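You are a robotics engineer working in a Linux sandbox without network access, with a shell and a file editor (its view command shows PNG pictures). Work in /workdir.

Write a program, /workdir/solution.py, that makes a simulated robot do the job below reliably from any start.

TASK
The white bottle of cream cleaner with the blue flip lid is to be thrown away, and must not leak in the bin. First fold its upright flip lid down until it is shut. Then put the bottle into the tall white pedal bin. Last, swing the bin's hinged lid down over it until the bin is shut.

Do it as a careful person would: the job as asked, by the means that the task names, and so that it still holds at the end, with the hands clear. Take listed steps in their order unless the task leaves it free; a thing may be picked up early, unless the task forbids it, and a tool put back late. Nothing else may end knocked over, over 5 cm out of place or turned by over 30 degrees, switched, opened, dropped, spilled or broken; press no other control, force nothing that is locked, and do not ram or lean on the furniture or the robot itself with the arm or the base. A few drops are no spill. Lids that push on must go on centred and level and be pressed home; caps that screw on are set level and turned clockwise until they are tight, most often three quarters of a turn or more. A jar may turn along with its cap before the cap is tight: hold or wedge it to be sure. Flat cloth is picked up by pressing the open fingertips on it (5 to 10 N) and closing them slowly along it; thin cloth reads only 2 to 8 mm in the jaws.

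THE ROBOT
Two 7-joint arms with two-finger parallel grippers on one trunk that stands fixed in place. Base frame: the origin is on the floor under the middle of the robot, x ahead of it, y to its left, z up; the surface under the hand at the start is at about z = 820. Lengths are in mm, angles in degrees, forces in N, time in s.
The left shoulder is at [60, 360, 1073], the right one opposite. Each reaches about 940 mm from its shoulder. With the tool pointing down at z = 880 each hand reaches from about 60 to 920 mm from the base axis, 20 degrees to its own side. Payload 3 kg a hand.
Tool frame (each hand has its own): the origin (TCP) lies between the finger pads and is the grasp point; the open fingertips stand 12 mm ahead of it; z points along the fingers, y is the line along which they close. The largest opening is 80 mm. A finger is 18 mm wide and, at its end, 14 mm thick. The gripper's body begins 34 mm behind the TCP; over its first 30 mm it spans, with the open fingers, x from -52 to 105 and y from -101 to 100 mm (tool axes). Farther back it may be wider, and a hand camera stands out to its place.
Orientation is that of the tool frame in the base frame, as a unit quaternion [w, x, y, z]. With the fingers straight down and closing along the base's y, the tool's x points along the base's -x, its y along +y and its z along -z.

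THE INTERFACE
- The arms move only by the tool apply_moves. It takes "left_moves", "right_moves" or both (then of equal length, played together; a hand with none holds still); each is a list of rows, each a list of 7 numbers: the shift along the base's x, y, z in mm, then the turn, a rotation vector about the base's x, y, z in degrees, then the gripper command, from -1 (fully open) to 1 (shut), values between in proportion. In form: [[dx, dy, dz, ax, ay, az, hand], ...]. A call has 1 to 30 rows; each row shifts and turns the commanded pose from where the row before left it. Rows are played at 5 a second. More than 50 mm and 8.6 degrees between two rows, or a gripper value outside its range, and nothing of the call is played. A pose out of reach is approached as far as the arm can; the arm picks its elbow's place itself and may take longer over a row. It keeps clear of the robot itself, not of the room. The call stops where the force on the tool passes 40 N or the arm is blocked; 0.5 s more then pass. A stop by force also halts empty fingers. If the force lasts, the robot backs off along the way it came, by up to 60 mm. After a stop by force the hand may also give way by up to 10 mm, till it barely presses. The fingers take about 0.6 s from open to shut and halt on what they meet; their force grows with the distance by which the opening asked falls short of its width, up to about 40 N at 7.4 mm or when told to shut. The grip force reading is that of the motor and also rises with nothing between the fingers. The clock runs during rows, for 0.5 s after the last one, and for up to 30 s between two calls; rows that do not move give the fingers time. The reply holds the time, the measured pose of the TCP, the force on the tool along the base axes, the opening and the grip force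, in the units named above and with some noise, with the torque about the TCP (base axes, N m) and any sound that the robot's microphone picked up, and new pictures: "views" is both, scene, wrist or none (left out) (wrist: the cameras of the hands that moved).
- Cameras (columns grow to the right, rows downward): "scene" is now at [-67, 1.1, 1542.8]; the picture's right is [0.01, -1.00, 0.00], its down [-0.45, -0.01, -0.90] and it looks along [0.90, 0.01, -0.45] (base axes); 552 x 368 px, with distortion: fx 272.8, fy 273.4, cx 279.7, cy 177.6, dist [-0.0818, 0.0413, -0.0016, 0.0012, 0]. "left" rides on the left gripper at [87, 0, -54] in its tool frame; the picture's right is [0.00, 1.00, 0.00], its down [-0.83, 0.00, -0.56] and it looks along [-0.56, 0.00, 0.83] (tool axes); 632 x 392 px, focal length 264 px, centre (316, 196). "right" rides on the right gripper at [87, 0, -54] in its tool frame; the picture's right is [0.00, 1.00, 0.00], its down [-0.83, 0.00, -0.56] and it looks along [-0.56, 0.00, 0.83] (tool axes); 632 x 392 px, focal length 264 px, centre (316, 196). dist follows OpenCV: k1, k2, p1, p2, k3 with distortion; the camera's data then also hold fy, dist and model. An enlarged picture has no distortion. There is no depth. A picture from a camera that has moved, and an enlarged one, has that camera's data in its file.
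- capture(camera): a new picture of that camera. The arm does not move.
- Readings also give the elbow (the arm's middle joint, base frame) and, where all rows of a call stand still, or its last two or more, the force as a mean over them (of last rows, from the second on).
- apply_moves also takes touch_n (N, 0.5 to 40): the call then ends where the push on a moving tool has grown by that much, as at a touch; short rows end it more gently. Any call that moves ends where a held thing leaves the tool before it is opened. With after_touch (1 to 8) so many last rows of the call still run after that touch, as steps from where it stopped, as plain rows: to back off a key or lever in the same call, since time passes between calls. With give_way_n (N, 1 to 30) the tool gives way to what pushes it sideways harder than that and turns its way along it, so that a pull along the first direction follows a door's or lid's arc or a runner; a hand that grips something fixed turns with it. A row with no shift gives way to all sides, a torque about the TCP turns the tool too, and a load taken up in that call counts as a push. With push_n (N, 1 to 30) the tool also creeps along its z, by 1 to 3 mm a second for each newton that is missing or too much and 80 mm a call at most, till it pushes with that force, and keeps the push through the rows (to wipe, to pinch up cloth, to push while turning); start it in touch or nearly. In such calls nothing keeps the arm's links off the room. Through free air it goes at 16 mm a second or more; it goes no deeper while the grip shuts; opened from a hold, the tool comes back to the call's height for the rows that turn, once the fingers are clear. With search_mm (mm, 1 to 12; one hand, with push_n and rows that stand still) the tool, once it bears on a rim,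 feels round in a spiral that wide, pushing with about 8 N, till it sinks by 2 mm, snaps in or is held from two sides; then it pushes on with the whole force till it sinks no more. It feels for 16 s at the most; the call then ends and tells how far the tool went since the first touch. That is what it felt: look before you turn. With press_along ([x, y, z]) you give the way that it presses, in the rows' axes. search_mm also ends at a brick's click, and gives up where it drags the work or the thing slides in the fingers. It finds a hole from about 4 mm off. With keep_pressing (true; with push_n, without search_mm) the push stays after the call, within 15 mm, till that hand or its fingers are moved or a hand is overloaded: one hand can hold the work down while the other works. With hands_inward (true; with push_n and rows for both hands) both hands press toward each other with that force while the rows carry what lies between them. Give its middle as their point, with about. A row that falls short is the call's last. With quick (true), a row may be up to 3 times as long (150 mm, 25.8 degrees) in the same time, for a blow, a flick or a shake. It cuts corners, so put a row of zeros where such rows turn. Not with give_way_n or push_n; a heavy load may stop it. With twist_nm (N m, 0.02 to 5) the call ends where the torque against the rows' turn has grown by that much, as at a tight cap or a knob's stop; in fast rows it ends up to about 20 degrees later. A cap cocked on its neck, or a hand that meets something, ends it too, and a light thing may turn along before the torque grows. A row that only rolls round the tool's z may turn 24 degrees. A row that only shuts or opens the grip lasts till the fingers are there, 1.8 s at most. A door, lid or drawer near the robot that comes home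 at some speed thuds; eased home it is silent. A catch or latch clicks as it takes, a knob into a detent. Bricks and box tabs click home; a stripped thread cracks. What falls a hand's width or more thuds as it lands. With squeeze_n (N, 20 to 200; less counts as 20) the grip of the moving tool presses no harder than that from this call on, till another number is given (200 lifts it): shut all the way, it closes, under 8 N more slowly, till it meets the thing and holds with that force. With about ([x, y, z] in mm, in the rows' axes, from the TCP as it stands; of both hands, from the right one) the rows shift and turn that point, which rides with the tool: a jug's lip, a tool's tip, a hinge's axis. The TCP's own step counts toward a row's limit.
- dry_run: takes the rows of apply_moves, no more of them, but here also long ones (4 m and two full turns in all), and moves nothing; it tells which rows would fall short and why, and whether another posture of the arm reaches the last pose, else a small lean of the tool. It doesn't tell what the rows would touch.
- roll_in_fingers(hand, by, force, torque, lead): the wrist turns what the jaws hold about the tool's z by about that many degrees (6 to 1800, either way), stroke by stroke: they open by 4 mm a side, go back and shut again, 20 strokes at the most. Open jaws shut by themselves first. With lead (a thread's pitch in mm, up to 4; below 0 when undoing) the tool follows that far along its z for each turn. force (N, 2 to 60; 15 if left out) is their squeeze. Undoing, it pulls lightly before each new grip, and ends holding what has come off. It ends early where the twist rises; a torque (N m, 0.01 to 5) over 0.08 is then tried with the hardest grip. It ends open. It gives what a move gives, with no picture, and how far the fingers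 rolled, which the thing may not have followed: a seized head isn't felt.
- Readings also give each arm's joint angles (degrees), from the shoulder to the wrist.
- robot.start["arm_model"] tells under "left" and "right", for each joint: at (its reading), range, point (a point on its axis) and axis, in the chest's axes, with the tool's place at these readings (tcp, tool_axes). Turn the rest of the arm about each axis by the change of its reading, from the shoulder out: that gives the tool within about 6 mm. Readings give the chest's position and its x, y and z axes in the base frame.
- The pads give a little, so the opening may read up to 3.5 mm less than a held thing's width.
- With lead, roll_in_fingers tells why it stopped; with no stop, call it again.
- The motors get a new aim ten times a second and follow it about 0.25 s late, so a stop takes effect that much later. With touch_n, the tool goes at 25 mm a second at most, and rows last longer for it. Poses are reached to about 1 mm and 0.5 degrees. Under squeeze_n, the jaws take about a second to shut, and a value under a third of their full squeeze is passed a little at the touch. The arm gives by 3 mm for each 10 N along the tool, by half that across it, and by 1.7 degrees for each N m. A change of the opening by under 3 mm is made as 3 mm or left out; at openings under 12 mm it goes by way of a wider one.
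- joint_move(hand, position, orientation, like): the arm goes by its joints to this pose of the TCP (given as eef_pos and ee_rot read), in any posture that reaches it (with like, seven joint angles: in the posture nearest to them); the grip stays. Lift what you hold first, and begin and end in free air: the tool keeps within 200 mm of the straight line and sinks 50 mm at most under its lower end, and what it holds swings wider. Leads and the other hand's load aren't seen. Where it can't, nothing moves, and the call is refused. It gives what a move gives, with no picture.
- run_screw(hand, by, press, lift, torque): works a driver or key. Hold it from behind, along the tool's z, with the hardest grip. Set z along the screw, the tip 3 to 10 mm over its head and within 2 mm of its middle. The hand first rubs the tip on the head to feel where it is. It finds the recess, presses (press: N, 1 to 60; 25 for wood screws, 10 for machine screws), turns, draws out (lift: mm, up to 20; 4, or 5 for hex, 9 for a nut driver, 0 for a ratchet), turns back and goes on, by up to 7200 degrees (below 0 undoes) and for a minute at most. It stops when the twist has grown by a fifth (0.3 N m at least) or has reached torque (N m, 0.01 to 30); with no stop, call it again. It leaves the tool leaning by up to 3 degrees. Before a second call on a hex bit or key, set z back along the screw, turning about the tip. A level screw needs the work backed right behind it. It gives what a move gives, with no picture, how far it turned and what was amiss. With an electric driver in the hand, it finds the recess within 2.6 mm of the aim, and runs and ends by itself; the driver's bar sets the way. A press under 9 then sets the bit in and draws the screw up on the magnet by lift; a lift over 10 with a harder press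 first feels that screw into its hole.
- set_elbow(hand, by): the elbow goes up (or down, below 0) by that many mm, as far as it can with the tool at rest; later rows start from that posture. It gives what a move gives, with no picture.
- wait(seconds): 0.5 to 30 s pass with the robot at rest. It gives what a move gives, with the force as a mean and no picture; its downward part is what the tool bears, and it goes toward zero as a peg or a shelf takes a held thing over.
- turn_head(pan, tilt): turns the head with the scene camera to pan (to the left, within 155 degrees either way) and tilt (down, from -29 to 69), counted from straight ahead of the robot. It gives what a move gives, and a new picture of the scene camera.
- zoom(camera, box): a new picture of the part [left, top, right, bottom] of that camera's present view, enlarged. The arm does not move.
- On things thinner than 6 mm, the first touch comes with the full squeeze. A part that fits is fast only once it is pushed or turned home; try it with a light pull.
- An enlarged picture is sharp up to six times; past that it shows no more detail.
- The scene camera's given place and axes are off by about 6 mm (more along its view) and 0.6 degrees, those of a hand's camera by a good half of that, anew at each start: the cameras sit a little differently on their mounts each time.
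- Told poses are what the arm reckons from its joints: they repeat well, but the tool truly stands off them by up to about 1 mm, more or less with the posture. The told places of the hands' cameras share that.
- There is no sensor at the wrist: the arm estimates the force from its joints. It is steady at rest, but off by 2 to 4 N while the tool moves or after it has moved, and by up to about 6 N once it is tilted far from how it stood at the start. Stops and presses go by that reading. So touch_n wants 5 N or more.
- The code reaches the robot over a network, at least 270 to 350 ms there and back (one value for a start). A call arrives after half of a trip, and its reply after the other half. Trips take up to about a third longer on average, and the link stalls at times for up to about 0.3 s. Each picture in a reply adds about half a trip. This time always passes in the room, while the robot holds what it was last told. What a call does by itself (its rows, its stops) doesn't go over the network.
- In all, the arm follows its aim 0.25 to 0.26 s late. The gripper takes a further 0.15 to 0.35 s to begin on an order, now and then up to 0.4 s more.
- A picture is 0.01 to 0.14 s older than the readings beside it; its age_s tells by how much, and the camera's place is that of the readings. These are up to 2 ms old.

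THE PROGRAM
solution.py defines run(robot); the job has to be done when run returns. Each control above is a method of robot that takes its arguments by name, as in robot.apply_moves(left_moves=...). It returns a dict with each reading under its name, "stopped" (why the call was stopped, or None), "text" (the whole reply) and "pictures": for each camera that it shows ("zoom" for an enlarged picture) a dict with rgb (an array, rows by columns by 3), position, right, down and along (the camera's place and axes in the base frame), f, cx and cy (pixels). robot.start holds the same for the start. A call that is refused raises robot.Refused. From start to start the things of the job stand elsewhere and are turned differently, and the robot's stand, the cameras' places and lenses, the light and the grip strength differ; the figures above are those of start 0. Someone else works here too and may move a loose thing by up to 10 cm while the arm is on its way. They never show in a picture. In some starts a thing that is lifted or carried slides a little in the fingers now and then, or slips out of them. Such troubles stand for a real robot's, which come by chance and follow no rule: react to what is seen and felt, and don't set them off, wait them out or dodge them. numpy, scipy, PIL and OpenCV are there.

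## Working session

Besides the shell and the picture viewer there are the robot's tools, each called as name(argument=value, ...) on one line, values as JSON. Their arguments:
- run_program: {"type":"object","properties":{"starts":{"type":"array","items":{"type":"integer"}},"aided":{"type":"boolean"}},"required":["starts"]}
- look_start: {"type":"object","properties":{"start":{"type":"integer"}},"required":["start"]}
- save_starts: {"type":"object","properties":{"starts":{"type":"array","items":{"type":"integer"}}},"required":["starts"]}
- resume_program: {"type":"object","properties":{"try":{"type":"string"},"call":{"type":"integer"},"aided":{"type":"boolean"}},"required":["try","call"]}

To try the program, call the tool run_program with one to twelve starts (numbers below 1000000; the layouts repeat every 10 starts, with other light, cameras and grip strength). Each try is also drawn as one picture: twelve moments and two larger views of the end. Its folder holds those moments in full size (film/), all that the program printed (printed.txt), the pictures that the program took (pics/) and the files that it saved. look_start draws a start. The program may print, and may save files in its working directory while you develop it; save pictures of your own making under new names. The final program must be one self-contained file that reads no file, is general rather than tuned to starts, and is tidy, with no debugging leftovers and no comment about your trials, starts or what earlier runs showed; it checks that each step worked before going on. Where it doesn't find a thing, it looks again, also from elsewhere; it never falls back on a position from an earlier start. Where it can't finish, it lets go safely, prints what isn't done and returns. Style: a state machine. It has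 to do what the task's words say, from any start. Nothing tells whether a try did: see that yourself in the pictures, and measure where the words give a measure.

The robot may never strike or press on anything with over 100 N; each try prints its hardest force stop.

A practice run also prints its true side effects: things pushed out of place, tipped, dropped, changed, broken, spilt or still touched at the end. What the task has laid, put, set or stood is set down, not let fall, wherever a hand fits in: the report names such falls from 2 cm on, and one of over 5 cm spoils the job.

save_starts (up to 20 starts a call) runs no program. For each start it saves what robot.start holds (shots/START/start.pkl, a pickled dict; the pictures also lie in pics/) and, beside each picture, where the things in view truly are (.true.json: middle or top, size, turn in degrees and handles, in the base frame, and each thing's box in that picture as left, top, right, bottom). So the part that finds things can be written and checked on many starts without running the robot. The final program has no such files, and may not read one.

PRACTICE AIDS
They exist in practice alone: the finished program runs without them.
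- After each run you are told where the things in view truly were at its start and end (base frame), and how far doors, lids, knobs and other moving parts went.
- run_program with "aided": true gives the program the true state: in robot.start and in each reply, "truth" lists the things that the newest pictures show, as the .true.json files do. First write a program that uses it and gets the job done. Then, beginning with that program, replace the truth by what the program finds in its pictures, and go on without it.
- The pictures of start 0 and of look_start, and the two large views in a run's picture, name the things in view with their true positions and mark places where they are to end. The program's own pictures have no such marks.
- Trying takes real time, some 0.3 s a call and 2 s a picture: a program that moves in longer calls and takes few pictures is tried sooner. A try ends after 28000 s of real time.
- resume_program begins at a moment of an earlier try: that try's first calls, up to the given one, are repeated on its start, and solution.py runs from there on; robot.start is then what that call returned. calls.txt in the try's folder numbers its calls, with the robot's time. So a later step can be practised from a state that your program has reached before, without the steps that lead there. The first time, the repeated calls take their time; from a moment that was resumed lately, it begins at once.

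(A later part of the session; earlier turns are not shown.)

```bash
cd /workdir/dev; ls; wc -l p1_base.py p2_vision.py p3_plan.py p4_job.py; cat p1_base.py
```

```text
a.txt
b.txt
chk1.py
d_drop.py
d_log.py
d_resume.py
d_stop.py
d_tfall.py
d_truth.py
d_until.py
e1.py
e10.py
e11.py
e12.py
e13.py
e14.py
e15.py
e16.py
e17.py
e18.py
e19.py
e2.py
e20.py
e21.py
e22.py
e23.py
e24.py
e3.py
e4.py
e5.py
e6.py
e7.py
e8.py
e9.py
ed.py
fitik.py
keep
mk.sh
p1_base.py
p2_vision.py
p3_plan.py
p4_job.py
p4_old.py
t2.py
t3.py
t4.py
t5.py
t6.py
tplan.py
vlib.py
x_swivel.py
xlib.py
  268 p1_base.py
  326 p2_vision.py
  440 p3_plan.py
  467 p4_job.py
 1501 total
"""Shut the cleaner's flip lid, stand the bottle in the pedal bin and shut the bin.

The file has four parts: geometry (the arms and the things), vision, path planning, and
the job itself, which is a state machine. Lengths are in mm and angles in degrees.
"""
from contextlib import suppress
from dataclasses import dataclass, replace

import cv2
import numpy as np
from scipy import ndimage, optimize
from scipy.spatial.transform import Rotation

# ======================================================================================
# Geometry
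# ======================================================================================

UP = np.array([0.0, 0.0, 1.0])
TOOL_DOWN = np.diag([-1.0, 1.0, -1.0])
SIDE = {"left": 1, "right": -1}
OTHER = {"left": "right", "right": "left"}
COUNTER_Z = 820.0

# The bottle. Heights count from its foot.
CAP_RADIUS = 20.0
CAP_TOP = 205.0
FLIP_PIVOT = 207.0
FLIP_THICKNESS = 8.5
GRIP_HEIGHT = 194.5

# The bin. Heights count from its foot, distances on its lid from the hinge.
BIN_RADIUS = 127.0
BIN_INNER_RADIUS = 114.5
BIN_FLOOR = 24.0
BIN_RIM = 345.0
BIN_PIVOT = 349.0
HINGE_OFFSET = 125.0
LID_RADIUS = 125.0
LID_OPEN = 94.0
TAB_END = 272.0
TAB_HALF_WIDTH = 35.0
TAB_THICKNESS = 5.0


def unit(v):
    return v / np.linalg.norm(v, axis=-1, keepdims=True)


def length(v):
    return np.linalg.norm(v, axis=-1)


def wrap(angle):
    return (angle + 180.0) % 360.0 - 180.0


def heading(angle):
    """Level unit vectors of the given bearings."""
    a = np.radians(angle)
    return np.stack([np.cos(a), np.sin(a), 0.0 * a], axis=-1)


def bearing(v):
    return np.degrees(np.arctan2(v[..., 1], v[..., 0]))


def turn(rotvec):
    """Rotation matrices of rotation vectors of any leading shape."""
    rotvec = np.asarray(rotvec, float)
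    flat = Rotation.from_rotvec(rotvec.reshape(-1, 3), degrees=True).as_matrix()
    return flat.reshape(rotvec.shape + (3,))


def make_pose(position, yaw, tilt=0.0):
    """A pose is [x, y, z, yaw, lean about x, lean about y], counted from 'fingers down'.

    The leans are a rotation vector in the yawed frame. A tilt turns the hand about the
    line of its jaws, so that the fingers point along the bearing yaw.
    """
    position = np.asarray(position, float)
    parts = [position[..., 0], position[..., 1], position[..., 2], yaw, 0.0, -np.asarray(tilt)]
    return np.stack(np.broadcast_arrays(*parts), axis=-1)


def pose_axes(pose):
    lean = np.concatenate([pose[..., 4:], 0.0 * pose[..., :1]], axis=-1)
    return turn(pose[..., 3:4] * UP) @ turn(lean) @ TOOL_DOWN


def pose_of(position, axes):
    """The pose of a tool frame that is given by its origin and rotation matrix."""
    rotation = axes @ TOOL_DOWN
    up = rotation[..., 2, :]
    across = np.cross(up, UP)
    angle = np.degrees(np.arctan2(length(across), up[..., 2]))
    lean = across * (angle / np.maximum(length(across), 1e-9))[..., None]
    yaw = bearing((rotation @ turn(-lean))[..., :, 0])
    return np.concatenate([position, yaw[..., None], lean[..., :2]], axis=-1)


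def shifted(pose, offset):
    offset = np.asarray(offset, float)
    return pose + np.concatenate([offset, 0.0 * offset], axis=-1)


def box_distance(*gaps):
    """Signed distance to a box, from how far a point lies outside it on each axis."""
    gaps = np.broadcast_arrays(*gaps)
    outside = np.sqrt(sum(np.maximum(g, 0.0) ** 2 for g in gaps))
    return outside + np.minimum(np.maximum.reduce(gaps), 0.0)


@dataclass
class Bottle:
    """foot: middle of its base. facing: bearing from the flip lid's hinge to its tab."""
    foot: np.ndarray
    facing: float
    flip: float

    DISC = 18.85 * heading(np.arange(0.0, 360.0, 18.0))

    @property
    def cap(self):
        return self.foot + CAP_TOP * UP

    @property
    def is_shut(self):
        return self.flip == 0.0

    def blue_parts(self):
        """The corners of three convex bodies: the cap, the flip lid and its tab."""
        (c, s, _), (cf, sf, _) = heading(np.array([self.facing, self.flip]))
        axes = np.array([[c, s, 0.0], [-s, c, 0.0], UP])
        flipped = np.array([[cf, 0.0, sf], [0.0, 1.0, 0.0], [-sf, 0.0, cf]])
        cap = np.vstack([self.DISC + z * UP for z in (190.8, 204.1)])
        lid = np.vstack([self.DISC + [CAP_RADIUS, 0.0, n] for n in (-1.2, 6.8)])
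        tab = np.array([(x, y, n) for x in (30.0, 42.4) for y in (-5.9, 5.9) for n in (0.8, 2.1)])
        hinged = [part @ flipped + [-CAP_RADIUS, 0.0, FLIP_PIVOT] for part in (lid, tab)]
        return [self.foot + part @ axes for part in [cap] + hinged]

    def distance(self, points):
        rel = points - self.foot
        return box_distance(length(rel[..., :2]) - 48.0, rel[..., 2] - FLIP_PIVOT - 44.0)


@dataclass
class Fallen:
    """The bottle on its side. cap: the point to grip in its cap. way: bearing from there to its foot."""
    cap: np.ndarray
    way: float

    def along(self, distance):
        return self.cap + np.multiply.outer(distance, heading(self.way))


@dataclass
class Bin:
    """foot: middle of its base. hinge: bearing of the lid's hinge. lid: how far it is open."""
    foot: np.ndarray
    hinge: float
    lid: float

    @property
    def pivot(self):
        return self.foot + HINGE_OFFSET * heading(self.hinge) + BIN_PIVOT * UP

    def holds(self, point):
        return length((point - self.foot)[:2]) < BIN_INNER_RADIUS

    def lid_axes(self, lid=None):
        """Columns: from the hinge to the tab, along the hinge, out of the lid's top."""
        angle = np.radians(self.lid if lid is None else lid)[..., None]
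        front = -heading(self.hinge)
        along = front * np.cos(angle) + UP * np.sin(angle)
        normal = UP * np.cos(angle) - front * np.sin(angle)
        return np.stack([along, np.cross(normal, along), normal], axis=-1)

    def on_lid(self, local, lid=None):
        return self.pivot + np.asarray(local, float) @ self.lid_axes(lid).T

    def distance(self, points, lid=None, with_tab=True):
        rel = points - self.foot
        middle, half = (BIN_RADIUS + BIN_INNER_RADIUS) / 2, (BIN_RADIUS - BIN_INNER_RADIUS) / 2
        back, across = rel @ heading(self.hinge), rel @ heading(self.hinge + 90.0)
        parts = [box_distance(abs(np.hypot(back, across) - middle) - half, rel[..., 2] - BIN_PIVOT),
                 box_distance(abs(back + 155.0) - 32.0, abs(across) - 45.0, rel[..., 2] - 50.0)]
        r, a, n = np.moveaxis((points - self.pivot) @ self.lid_axes(lid), -1, 0)
        radius = np.hypot(r - LID_RADIUS, a)
        parts += [box_distance(radius - reach, n - top, -3.0 - n)
                  for reach, top in ((LID_RADIUS, 13.0), (105.0, 25.0), (65.0, 34.0))]
        if with_tab:
            parts.append(box_distance(abs(r - TAB_END + 15.0) - 15.0, abs(a) - TAB_HALF_WIDTH,
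                                      abs(n - TAB_THICKNESS / 2) - TAB_THICKNESS / 2))
        return np.minimum.reduce(parts)


class Chain:
    """One arm's kinematics, and its body as spheres. Works on many postures at once."""

    # Centre in the tool frame and radius: palm, gripper body, what stands out from it, wrist.
    HAND = ([(x, y, -47, 14) for x in (-11, 11) for y in (-88, -62, -37, -12, 12, 37, 62, 88)]
            + [(0, y, -84, 29) for y in (-72, -36, 0, 36, 72)]
            + [(90, 0, -60, 19), (58, 0, -86, 14), (-37, 0, -69, 23), (0, -68, -126, 28), (0, 68, -126, 28)]
            + [(0, 0, z, 47) for z in (-125, -165, -207, -245)])

    def __init__(self, start, hand):
        model = start["arm_model"][hand]
        origin, chest = np.array(start["chest position"]), np.array(start["chest axes"])
        self.zero = np.radians(model["at"])
        self.low, self.high = np.radians(model["range"]).T
        self.points = origin + np.array(model["point"]) @ chest
        self.axes = unit(np.array(model["axis"]) @ chest)
        self.skew = np.array([np.cross(np.eye(3), axis) for axis in self.axes])
        self.tcp = origin + np.array(model["tcp"]) @ chest
        self.tool = (np.array(model["tool_axes"]) @ chest).T
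        self.shoulder = self.points[0]

        shoulder, upper, elbow, wrist = self.points[[0, 2, 3, 5]]
        back = self.axes[4] * np.sign(self.axes[4] @ (elbow - wrist))
        inward = -SIDE[hand] * self.axes[5] * np.sign(self.axes[5][1])
        links = {
            2: [(shoulder + (upper - shoulder) * k, 64) for k in (0.4, 0.6, 0.8)],
            3: [(elbow + self.axes[3] * k, 62) for k in (-50, 0, 50)],
            4: [(wrist + back * b + inward * i, r) for b, i, r in
                ((340, 0, 60), (285, 0, 58), (230, 0, 56), (180, 48, 48), (120, 82, 38),
                 (60, 90, 38), (0, 82, 50))],
            5: [(wrist, 50), (wrist + inward * 35, 52),
                ((wrist + self.tcp - 207 * self.tool[:, 2]) / 2, 48)],
            6: [(self.tcp + self.tool @ s[:3], s[3]) for s in self.HAND]}
        self.spheres = {i: np.array([c for c, _ in link]) for i, link in links.items()}
        self.radii = np.array([r for link in links.values() for _, r in link], float)

    def frames(self, q):
        """Rotation and shift of each link from where it stood at the start."""
        rotation, shift = np.tile(np.eye(3), (len(q), 1, 1)), np.zeros((len(q), 3))
        frames = []
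        for i, skew in enumerate(self.skew):
            angle = (q[:, i] - self.zero[i])[:, None, None]
            step = np.eye(3) + np.sin(angle) * skew + (1 - np.cos(angle)) * (skew @ skew)
            shift = shift + (rotation @ (self.points[i] - step @ self.points[i])[..., None])[..., 0]
            rotation = rotation @ step
            frames.append((rotation, shift))
        return frames

    def body(self, q):
        frames = self.frames(q)
        return np.concatenate([centres @ frames[i][0].swapaxes(1, 2) + frames[i][1][:, None]
                               for i, centres in self.spheres.items()], axis=1)

    def follow(self, q, position, axes):
        """The posture that the least joint motion gives at a pose, and what it falls short by."""
        for _ in range(3):
            frames = self.frames(q)
            rotation, shift = frames[-1]
            tcp = rotation @ self.tcp + shift
            twist = 0.5 * np.cross(rotation @ self.tool, axes, axis=1).sum(axis=2)
            error = np.concatenate([position - tcp, 300.0 * twist], axis=1)
            if length(error).max() < 1.0:
                break
            axis = np.stack([r @ a for (r, _), a in zip(frames, self.axes)], axis=1)
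            point = np.stack([r @ p + s for (r, s), p in zip(frames, self.points)], axis=1)
            jacobian = np.concatenate([np.cross(axis, tcp[:, None] - point), 300.0 * axis], axis=2)
            normal = jacobian.swapaxes(1, 2) @ jacobian + 30.0 * np.eye(6)
            step = (jacobian @ np.linalg.solve(normal, error[..., None]))[..., 0]
            q = np.clip(q + np.clip(step, -0.25, 0.25), self.low, self.high)
        return q, length(error)
```

```bash
cd /workdir/dev; cat p2_vision.py
```

```text
# ======================================================================================
# Vision
# ======================================================================================

CAMERA_PLACE = np.array([87.0, 0.0, -54.0])
CAMERA_VIEW = np.array([-0.56, 0.0, 0.83])
GOOD_MATCH, FAIR_MATCH = 0.84, 0.7


class View:
    """A picture and its camera. shade is the logarithm of the brightness, blue the blueness."""

    def __init__(self, picture):
        self.rgb, self.position = np.asarray(picture["rgb"]), np.array(picture["position"], float)
        self.axes = np.array([picture[axis] for axis in ("right", "down", "along")], float).T
        self.focus = np.array([picture["f"], picture.get("fy") or picture["f"]], float)
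        self.middle = np.array([picture["cx"], picture["cy"]], float)
        self.lens = np.array(picture["dist"] if picture.get("dist") is not None else np.zeros(5), float)
        grey = cv2.cvtColor(self.rgb, cv2.COLOR_RGB2GRAY).astype(np.float32)
        self.shade = np.log(cv2.GaussianBlur(grey, (0, 0), 0.6) + 12.0)
        white = np.median(self.rgb[(grey >= np.median(grey)) & (grey < 240.0)], axis=0) + 1.0
        balanced = self.rgb * (white.mean() / white)
        red, _, blue = cv2.split(cv2.GaussianBlur(balanced.astype(np.float32), (0, 0), 0.6))
        excess, window = blue - red, np.ones((5, 5))
        hue = (excess / (blue + red + 12.0) - 0.12) / 0.12
        unblurred = (excess / (abs(cv2.dilate(excess, window)) + 1.0) - 0.45) / 0.25
        self.blue = np.clip(np.minimum(hue, cv2.morphologyEx(unblurred, cv2.MORPH_CLOSE, window)), -1.0, 1.0)

    def scale(self, points):
        """Pixels per mm at the points."""
        return self.focus[0] / np.maximum((points - self.position) @ self.axes[:, 2], 1.0)

    def project(self, points):
        local = (points - self.position) @ self.axes
        x, y = np.moveaxis(np.clip(local[..., :2] / np.maximum(local[..., 2:], 1.0), -3.0, 3.0), -1, 0)
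        k1, k2, p1, p2, _ = self.lens
        r2 = x * x + y * y
        gain = 1.0 + k1 * r2 + k2 * r2 * r2
        bent = [x * gain + 2 * p1 * x * y + p2 * (r2 + 2 * x * x),
                y * gain + 2 * p2 * x * y + p1 * (r2 + 2 * y * y)]
        return np.stack(bent, axis=-1) * self.focus + self.middle

    def rays(self, pixels):
        pixels = np.asarray(pixels, float)
        flat = cv2.undistortPoints(((pixels - self.middle) / self.focus).reshape(-1, 1, 2), np.eye(3), self.lens)
        return unit(np.column_stack([flat[:, 0], np.ones(len(flat))]) @ self.axes.T).reshape(pixels.shape[:-1] + (3,))

    def on_level(self, pixels, z):
        """Where the pixels' rays meet a level plane."""
        rays = self.rays(pixels)
        return self.position + rays * (z - self.position[2]) / np.minimum(rays[..., 2:], -1e-3)

    def sample(self, points, image=None):
        """An image's values where the points appear, NaN outside the picture."""
        pixels = np.moveaxis(self.project(points) - 0.5, -1, 0)[::-1]
        return ndimage.map_coordinates(self.shade if image is None else image, pixels, order=1, cval=np.nan)

    def contrast(self, bright, dark, softness=0.6):
        """Near 1 where a bright point is much brighter than its dark one, near -1 if it is darker."""
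        return np.nan_to_num(np.tanh((self.sample(bright) - self.sample(dark)) / softness))


def grid(*ticks):
    return np.stack(np.meshgrid(*ticks, indexing="ij"), axis=-1).reshape(-1, len(ticks))


def climb(score, start, reach, step, rounds=4):
    """The best settings and their score: on a grid round a start, then on ever finer ones."""
    best, reach, step = (np.array(v, float) for v in (start, reach, step))
    counts = np.ceil(reach / step)
    for _ in range(rounds + 1):
        tries = best + step * grid(*(np.arange(-n, n + 1) for n in counts))
        scores = np.concatenate([score(tries[i:i + 2000]) for i in range(0, len(tries), 2000)])
        best, step, counts = tries[scores.argmax()], step / 2, np.minimum(counts, 2)
    return best, scores.max()


def find_camera_place(view, axes, opening):
    """Where a hand's camera sits in the tool frame, and how sure that is, from the black finger pads."""
    points, normals = [], []
    for start, end, normal, count in (((9.4, 8.5, 9.2), (9.4, 8.5, -4.6), (0, 1, 0), 10),
                                      ((9.4, 8.4, -4.6), (-9.3, 8.4, -4.6), (0, 1, 0), 10),
                                      ((9.4, 8.5, 9.2), (9.4, 2.0, 9.2), (0, 0, 1), 5),
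                                      ((-9.3, 8.4, -4.6), (-9.3, 3.0, -4.6), (-1, 0, 0), 5)):
        line = np.linspace(start, end, count + 2)[1:-1] + [0.0, opening / 2, 0.0]
        for mirror in ([1, 1, 1], [1, -1, 1]):
            points.append(line * mirror)
            normals.append(np.tile(normal, (count, 1)) * mirror)
    points, normals = np.vstack(points), np.vstack(normals) @ axes.T

    def score(width, softness):
        def of(places):
            seen = view.position + (points - places[:, None]) @ axes.T
            return view.contrast(seen + width * normals, seen - width * normals, softness).mean(axis=1)
        return of

    place, _ = climb(score(1.5, 0.4), CAMERA_PLACE, [13.0, 10.0, 15.0], [1.3] * 3, rounds=0)
    return climb(score(0.6, 0.8), place, [3.0] * 3, [0.6] * 3, rounds=2)


# ---- The bin ----

RING_RADIUS, RING_HEIGHT = 118.6, 347.0


def mouth_contrast(view, feet):
    """How much darker than its white wall the opening of a bin at each place would be."""
    mouth = np.vstack([heading(np.arange(0.0, 360.0, a)) * r for a, r in ((120, 30), (45, 65), (22.5, 92))])
    inside = view.sample(feet[:, None] + mouth + BIN_RIM * UP)
    sides, heights = grid([-50.0, -25.0, 0.0, 25.0, 50.0], [70.0, 150.0, 230.0, 300.0]).T
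    front = heading(bearing(view.position - feet)[:, None] + sides) * BIN_RADIUS
    wall = view.sample(feet[:, None] + front + np.outer(heights, UP))
    return np.percentile(wall, 20, axis=1) - np.percentile(inside, 85, axis=1)


def find_open_bin(view):
    """The foot of a tall white can with a dark opening, roughly, or None."""
    feet = grid(np.arange(250.0, 1100.0, 14.0), np.arange(-650.0, 650.0, 10.0), [COUNTER_Z])
    score = np.nan_to_num(mouth_contrast(view, feet))
    if score.max() < 0.6:
        return None
    good = (score > 0.85 * score.max()) & (length(feet - feet[score.argmax()]) < 80.0)
    return feet[good].mean(axis=0)


def ring_contrast(view, feet, angles, width):
    """How well the thin bright ring on a bin's rim shows at each bearing."""
    out, middle = heading(angles), feet[..., None, :] + RING_HEIGHT * UP
    ring, inner, outer = (view.sample(middle + (RING_RADIUS + k * width) * out) for k in (0, -1, 1))
    return np.nan_to_num(np.tanh((ring - inner) / 2.0) + np.tanh((ring - outer) / 2.0))


def fit_rim(view, foot, reach, depth):
    """The bin's foot from its ring, searched across the line of sight and along it, and the ring's contrast."""
    sight = unit(foot + RING_HEIGHT * UP - view.position)
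    across = unit(np.cross(sight, view.axes[:, 1]))
    axes = np.array([across, np.cross(sight, across), sight])
    dark = np.vstack([heading(np.arange(0.0, 360.0, 20.0)) * r + BIN_RIM * UP for r in (95.0, 107.0)])

    def rough(shifts):
        feet = foot + shifts @ axes
        inside = np.nan_to_num(view.sample(feet[:, None] + dark), nan=5.0).mean(axis=1)
        return ring_contrast(view, feet, np.arange(0.0, 360.0, 10.0), 6.0).mean(axis=1) - 0.2 * inside

    def fine(shifts):
        return ring_contrast(view, foot + shifts @ axes, np.arange(0.0, 360.0, 3.0), 3.0).mean(axis=1)

    stride = 0.018 * length(foot + RING_HEIGHT * UP - view.position)
    shift, _ = climb(rough, np.zeros(3), [reach, reach, depth], [2.0, 2.0, stride], rounds=1)
    shift, quality = climb(fine, shift, [2.0, 2.0, stride], [0.7, 0.7, stride / 3], rounds=3)
    return foot + shift @ axes, quality


def lid_outline(view, bin_):
    """How well the round edge of the bin's lid shows."""
    points = bin_.on_lid(LID_RADIUS * (heading(np.arange(-150.0, 151.0, 10.0)) + [1.0, 0.0, 0.0]))
    aside = 4.0 * unit(np.cross(np.gradient(points, axis=0), points - view.position))
    return abs(view.contrast(points + aside, points - aside, 0.2)).mean()


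def fit_hinge(view, foot, lid):
    """The hinge's bearing, from the gap that its block makes in the ring and from the lid's edge."""
    spread = np.outer([1.0, -1.0], [1.0, 2.5, 4.0, 7.0, 10.0, 14.0]).ravel()

    def score(hinges):
        ends = hinges + 16.5 * np.sign(spread)
        beside, within = (foot + RING_HEIGHT * UP + RING_RADIUS * heading(ends + k * spread) for k in (1, -1))
        outlines = [lid_outline(view, Bin(foot, hinge, lid)) for hinge in hinges[:, 0]]
        return view.contrast(beside, within).mean(axis=1) + 0.5 * np.array(outlines)

    return climb(score, [0.0], [180.0], [2.0], rounds=2)[0][0]


def fit_lid(view, bin_):
    """How far the lid is open. Left to itself it either stands near its stop or lies on the rim."""
    angles = np.arange(LID_OPEN, 60.0, -4.0)
    outlines = [lid_outline(view, replace(bin_, lid=lid)) for lid in angles]
    covered = mouth_contrast(view, bin_.foot[None])[0] < 0.1
    if covered and lid_outline(view, replace(bin_, lid=0.0)) > max(0.35, *outlines):
        return 0.0
    return angles[np.argmax(outlines - 0.02 * (LID_OPEN - angles).clip(0.0, 8.0))]


def bin_has_stayed(before, now, bin_):
    """Whether the bin's rim or its foot shows where it did. An arm may hide one of them."""
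    round_it = BIN_RADIUS * heading(bearing(now.position - bin_.foot) + np.arange(-90.0, 91.0, 15.0))
    for heights in ((-5.0, 50.0), (BIN_RIM - 25.0, BIN_RIM + 25.0)):
        pixels = now.project(np.vstack([bin_.foot + round_it + z * UP for z in heights]))
        (left, top), (right, bottom) = np.maximum(pixels.min(axis=0), 8).astype(int), pixels.max(axis=0).astype(int)
        scores = cv2.matchTemplate(now.shade[top - 8:bottom + 8, left - 8:right + 8],
                                   before.shade[top:bottom, left:right], cv2.TM_CCOEFF_NORMED)
        _, score, _, place = cv2.minMaxLoc(scores)
        if score > 0.6 and length(np.array(place) - 8.0) < 1.5:
            return True
    return False


# ---- The bottle ----


class CapPatch:
    """The blue of a view round a point, redrawn at 1 px a mm square to the line of sight."""

    HALF = 80

    def __init__(self, view, centre):
        self.eye, self.range = view.position, length(centre - view.position)
        sight = unit(centre - view.position)
        across = unit(np.cross(view.axes[:, 1], sight))
        self.axes = np.array([across, np.cross(sight, across), sight]).T
        ticks = np.arange(-self.HALF, self.HALF + 1.0)
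        points = centre + grid(ticks, ticks)[:, ::-1] @ self.axes[:, :2].T
        blue = np.nan_to_num(view.sample(points, view.blue)).reshape(len(ticks), -1)
        self.blue = np.where(ndimage.binary_fill_holes(blue > 0.0), np.maximum(blue, 0.1), blue)  # glare

    def draw(self, bottle):
        canvas = np.zeros(self.blue.shape, np.uint8)
        for part in bottle.blue_parts():
            local = (part - self.eye) @ self.axes
            pixels = local[:, :2] * self.range / local[:, 2:] + self.HALF
            cv2.fillConvexPoly(canvas, cv2.convexHull(np.round(16 * pixels).astype(np.int32)), 255, cv2.LINE_AA, 4)
        return canvas.astype(np.float32) / 255.0

    def covered(self, bottle):
        """Blue area less other area under the cap's silhouette."""
        return float(np.vdot(self.draw(bottle), self.blue))

    def slide(self, bottle):
        """The bottle moved, at its height, to where its silhouette covers most blue."""
        left, top, width, height = cv2.boundingRect((shape := self.draw(bottle)).astype(np.uint8))
        if width == 0:
            return 0.0, bottle
        scores = cv2.matchTemplate(self.blue, shape[top:top + height, left:left + width], cv2.TM_CCORR)
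        _, score, _, (x, y) = cv2.minMaxLoc(scores)
        ray = bottle.cap - self.eye + self.axes[:, :2] @ [x - left, y - top]
        cap = self.eye + ray * (bottle.cap - self.eye)[2] / min(ray[2], -1.0)
        return score, replace(bottle, foot=bottle.foot + cap - bottle.cap)

    def match(self, bottle):
        """From 0 to 1: how well the silhouette agrees with the blue in and next to it."""
        shape, blue = self.draw(bottle) > 0.5, self.blue > 0.0
        near = cv2.dilate(shape.astype(np.uint8), np.ones((17, 17))) > 0
        return (shape & blue).sum() / max((shape | blue & near).sum(), 1)


def fit_shape(view, guess, flips):
    """The standing bottle that covers most blue, with its flip lid within the given angles, and that area."""
    patch = CapPatch(view, guess.cap)
    shapes = [replace(guess, facing=facing, flip=flip) for facing in np.arange(0.0, 360.0, 20.0) for flip in flips]
    for count in (3 * len(flips), min(3, len(flips))):
        shapes = [bottle for _, bottle in sorted(map(patch.slide, shapes), key=lambda pair: -pair[0])[:count]]
    patch = CapPatch(view, shapes[0].cap)

    def bottle_of(x, y, facing, flip):
        return Bottle(np.array([x, y, guess.foot[2]]), facing, float(np.clip(flip, flips[0], flips[-1])))

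    fits = []
    for bottle in shapes:
        start = np.array([*bottle.foot[:2], bottle.facing, bottle.flip])
        fits.append(optimize.minimize(
            lambda settings: -patch.covered(bottle_of(*settings)), start, method="Nelder-Mead",
            options=dict(initial_simplex=start + np.vstack([np.zeros(4), np.diag([2.0, 2.0, 10.0, 12.0])]),
                         xatol=0.3, fatol=1.0, maxfev=200)))
    best = min(fits, key=lambda fit: fit.fun)
    return bottle_of(*best.x), -best.fun


def fit_cap(view, guess):
    """The standing bottle that best explains the blue near a guess, and the match.

    Blur makes a cap look a little larger, so its lid counts as open only if that fits clearly better.
    """
    (shut, shut_area), (ajar, ajar_area) = fit_shape(view, guess, [0.0]), fit_shape(view, guess, [15, 60, 100, 150])
    bottle = ajar if ajar_area > shut_area + 40.0 else shut
    return bottle, CapPatch(view, bottle.cap).match(bottle)


def blue_spots(view, level):
    """Where blue spots of about a cap's size would lie at a height."""
    strong = (view.blue > 0.8).astype(np.uint8)
    count, labels, _, middles = cv2.connectedComponentsWithStats(cv2.dilate(strong, np.ones((3, 3))))
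    places = view.on_level(middles + 0.5, level)
    areas = np.bincount(labels[strong > 0], minlength=count) / view.scale(places) ** 2
    near = (places[:, 0] > 150.0) & (places[:, 0] < 1150.0) & (abs(places[:, 1]) < 750.0)
    return places[near & (areas > 150.0) & (areas < 9000.0)]


def standing_bottles(view, ground):
    """(bottle, match) for each blue spot taken as a cap above the ground, the best first."""
    fits = [fit_cap(view, Bottle(spot - CAP_TOP * UP, 0.0, 0.0)) for spot in blue_spots(view, ground + CAP_TOP)]
    return sorted(fits, key=lambda fit: -fit[1])


class Counter:
    """A map of how far each spot of the counter is from things and from the counter's edge."""

    CELL, HALF = 4.0, 110

    def __init__(self, view, bottle):
        self.corner = bottle.foot - self.CELL * self.HALF * np.array([1.0, 1.0, 0.0])
        ticks = self.CELL * np.arange(2 * self.HALF + 1)
        points = (self.corner + grid(ticks, ticks, [0.0])).reshape(len(ticks), -1, 3)
        smooth = cv2.GaussianBlur(view.shade, (0, 0), 0.7)
        slope = np.hypot(cv2.Sobel(smooth, -1, 1, 0), cv2.Sobel(smooth, -1, 0, 1)) / 8.0
        shade, edges = view.sample(points, smooth), ~(view.sample(points, slope) < 0.04)

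        away = unit((bottle.foot - view.position) * [1.0, 1.0, 0.0])
        behind, aside = (points - bottle.foot) @ away, abs((points - bottle.foot) @ np.cross(UP, away))
        dark = shade < np.nanpercentile(shade[np.hypot(behind, aside) < 150.0], 70) - 0.6
        blocked = (edges & (np.hypot(behind - 30.0, aside) > 100.0)) | (dark & ((aside > 55.0) | (behind < -45.0)))
        labels, _ = ndimage.label(blocked)
        blocked &= np.bincount(labels.ravel())[labels] > 12
        room = self.CELL * ndimage.distance_transform_edt(~np.pad(blocked[1:-1, 1:-1], 1, constant_values=True))
        labels, _ = ndimage.label(room > min(20.0, room[self.HALF, self.HALF] - 1.0))
        self.room = room * (labels == labels[self.HALF, self.HALF])

    def room_at(self, points):
        cells = np.moveaxis((points - self.corner)[..., :2] / self.CELL, -1, 0)
        return ndimage.map_coordinates(self.room, cells, order=1)

    def shortfall(self, start, spots):
        """By how much the room falls short for sliding the bottle to each spot and standing it there."""
        way = start + np.linspace(0.0, 1.0, 17)[:, None, None] * (spots - start)
        room = self.room_at(way)
        return np.maximum(np.minimum(room[0] - 6.0, 42.0) - room, 0.0).max(axis=0) + np.maximum(52.0 - room[-1], 0.0)
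```

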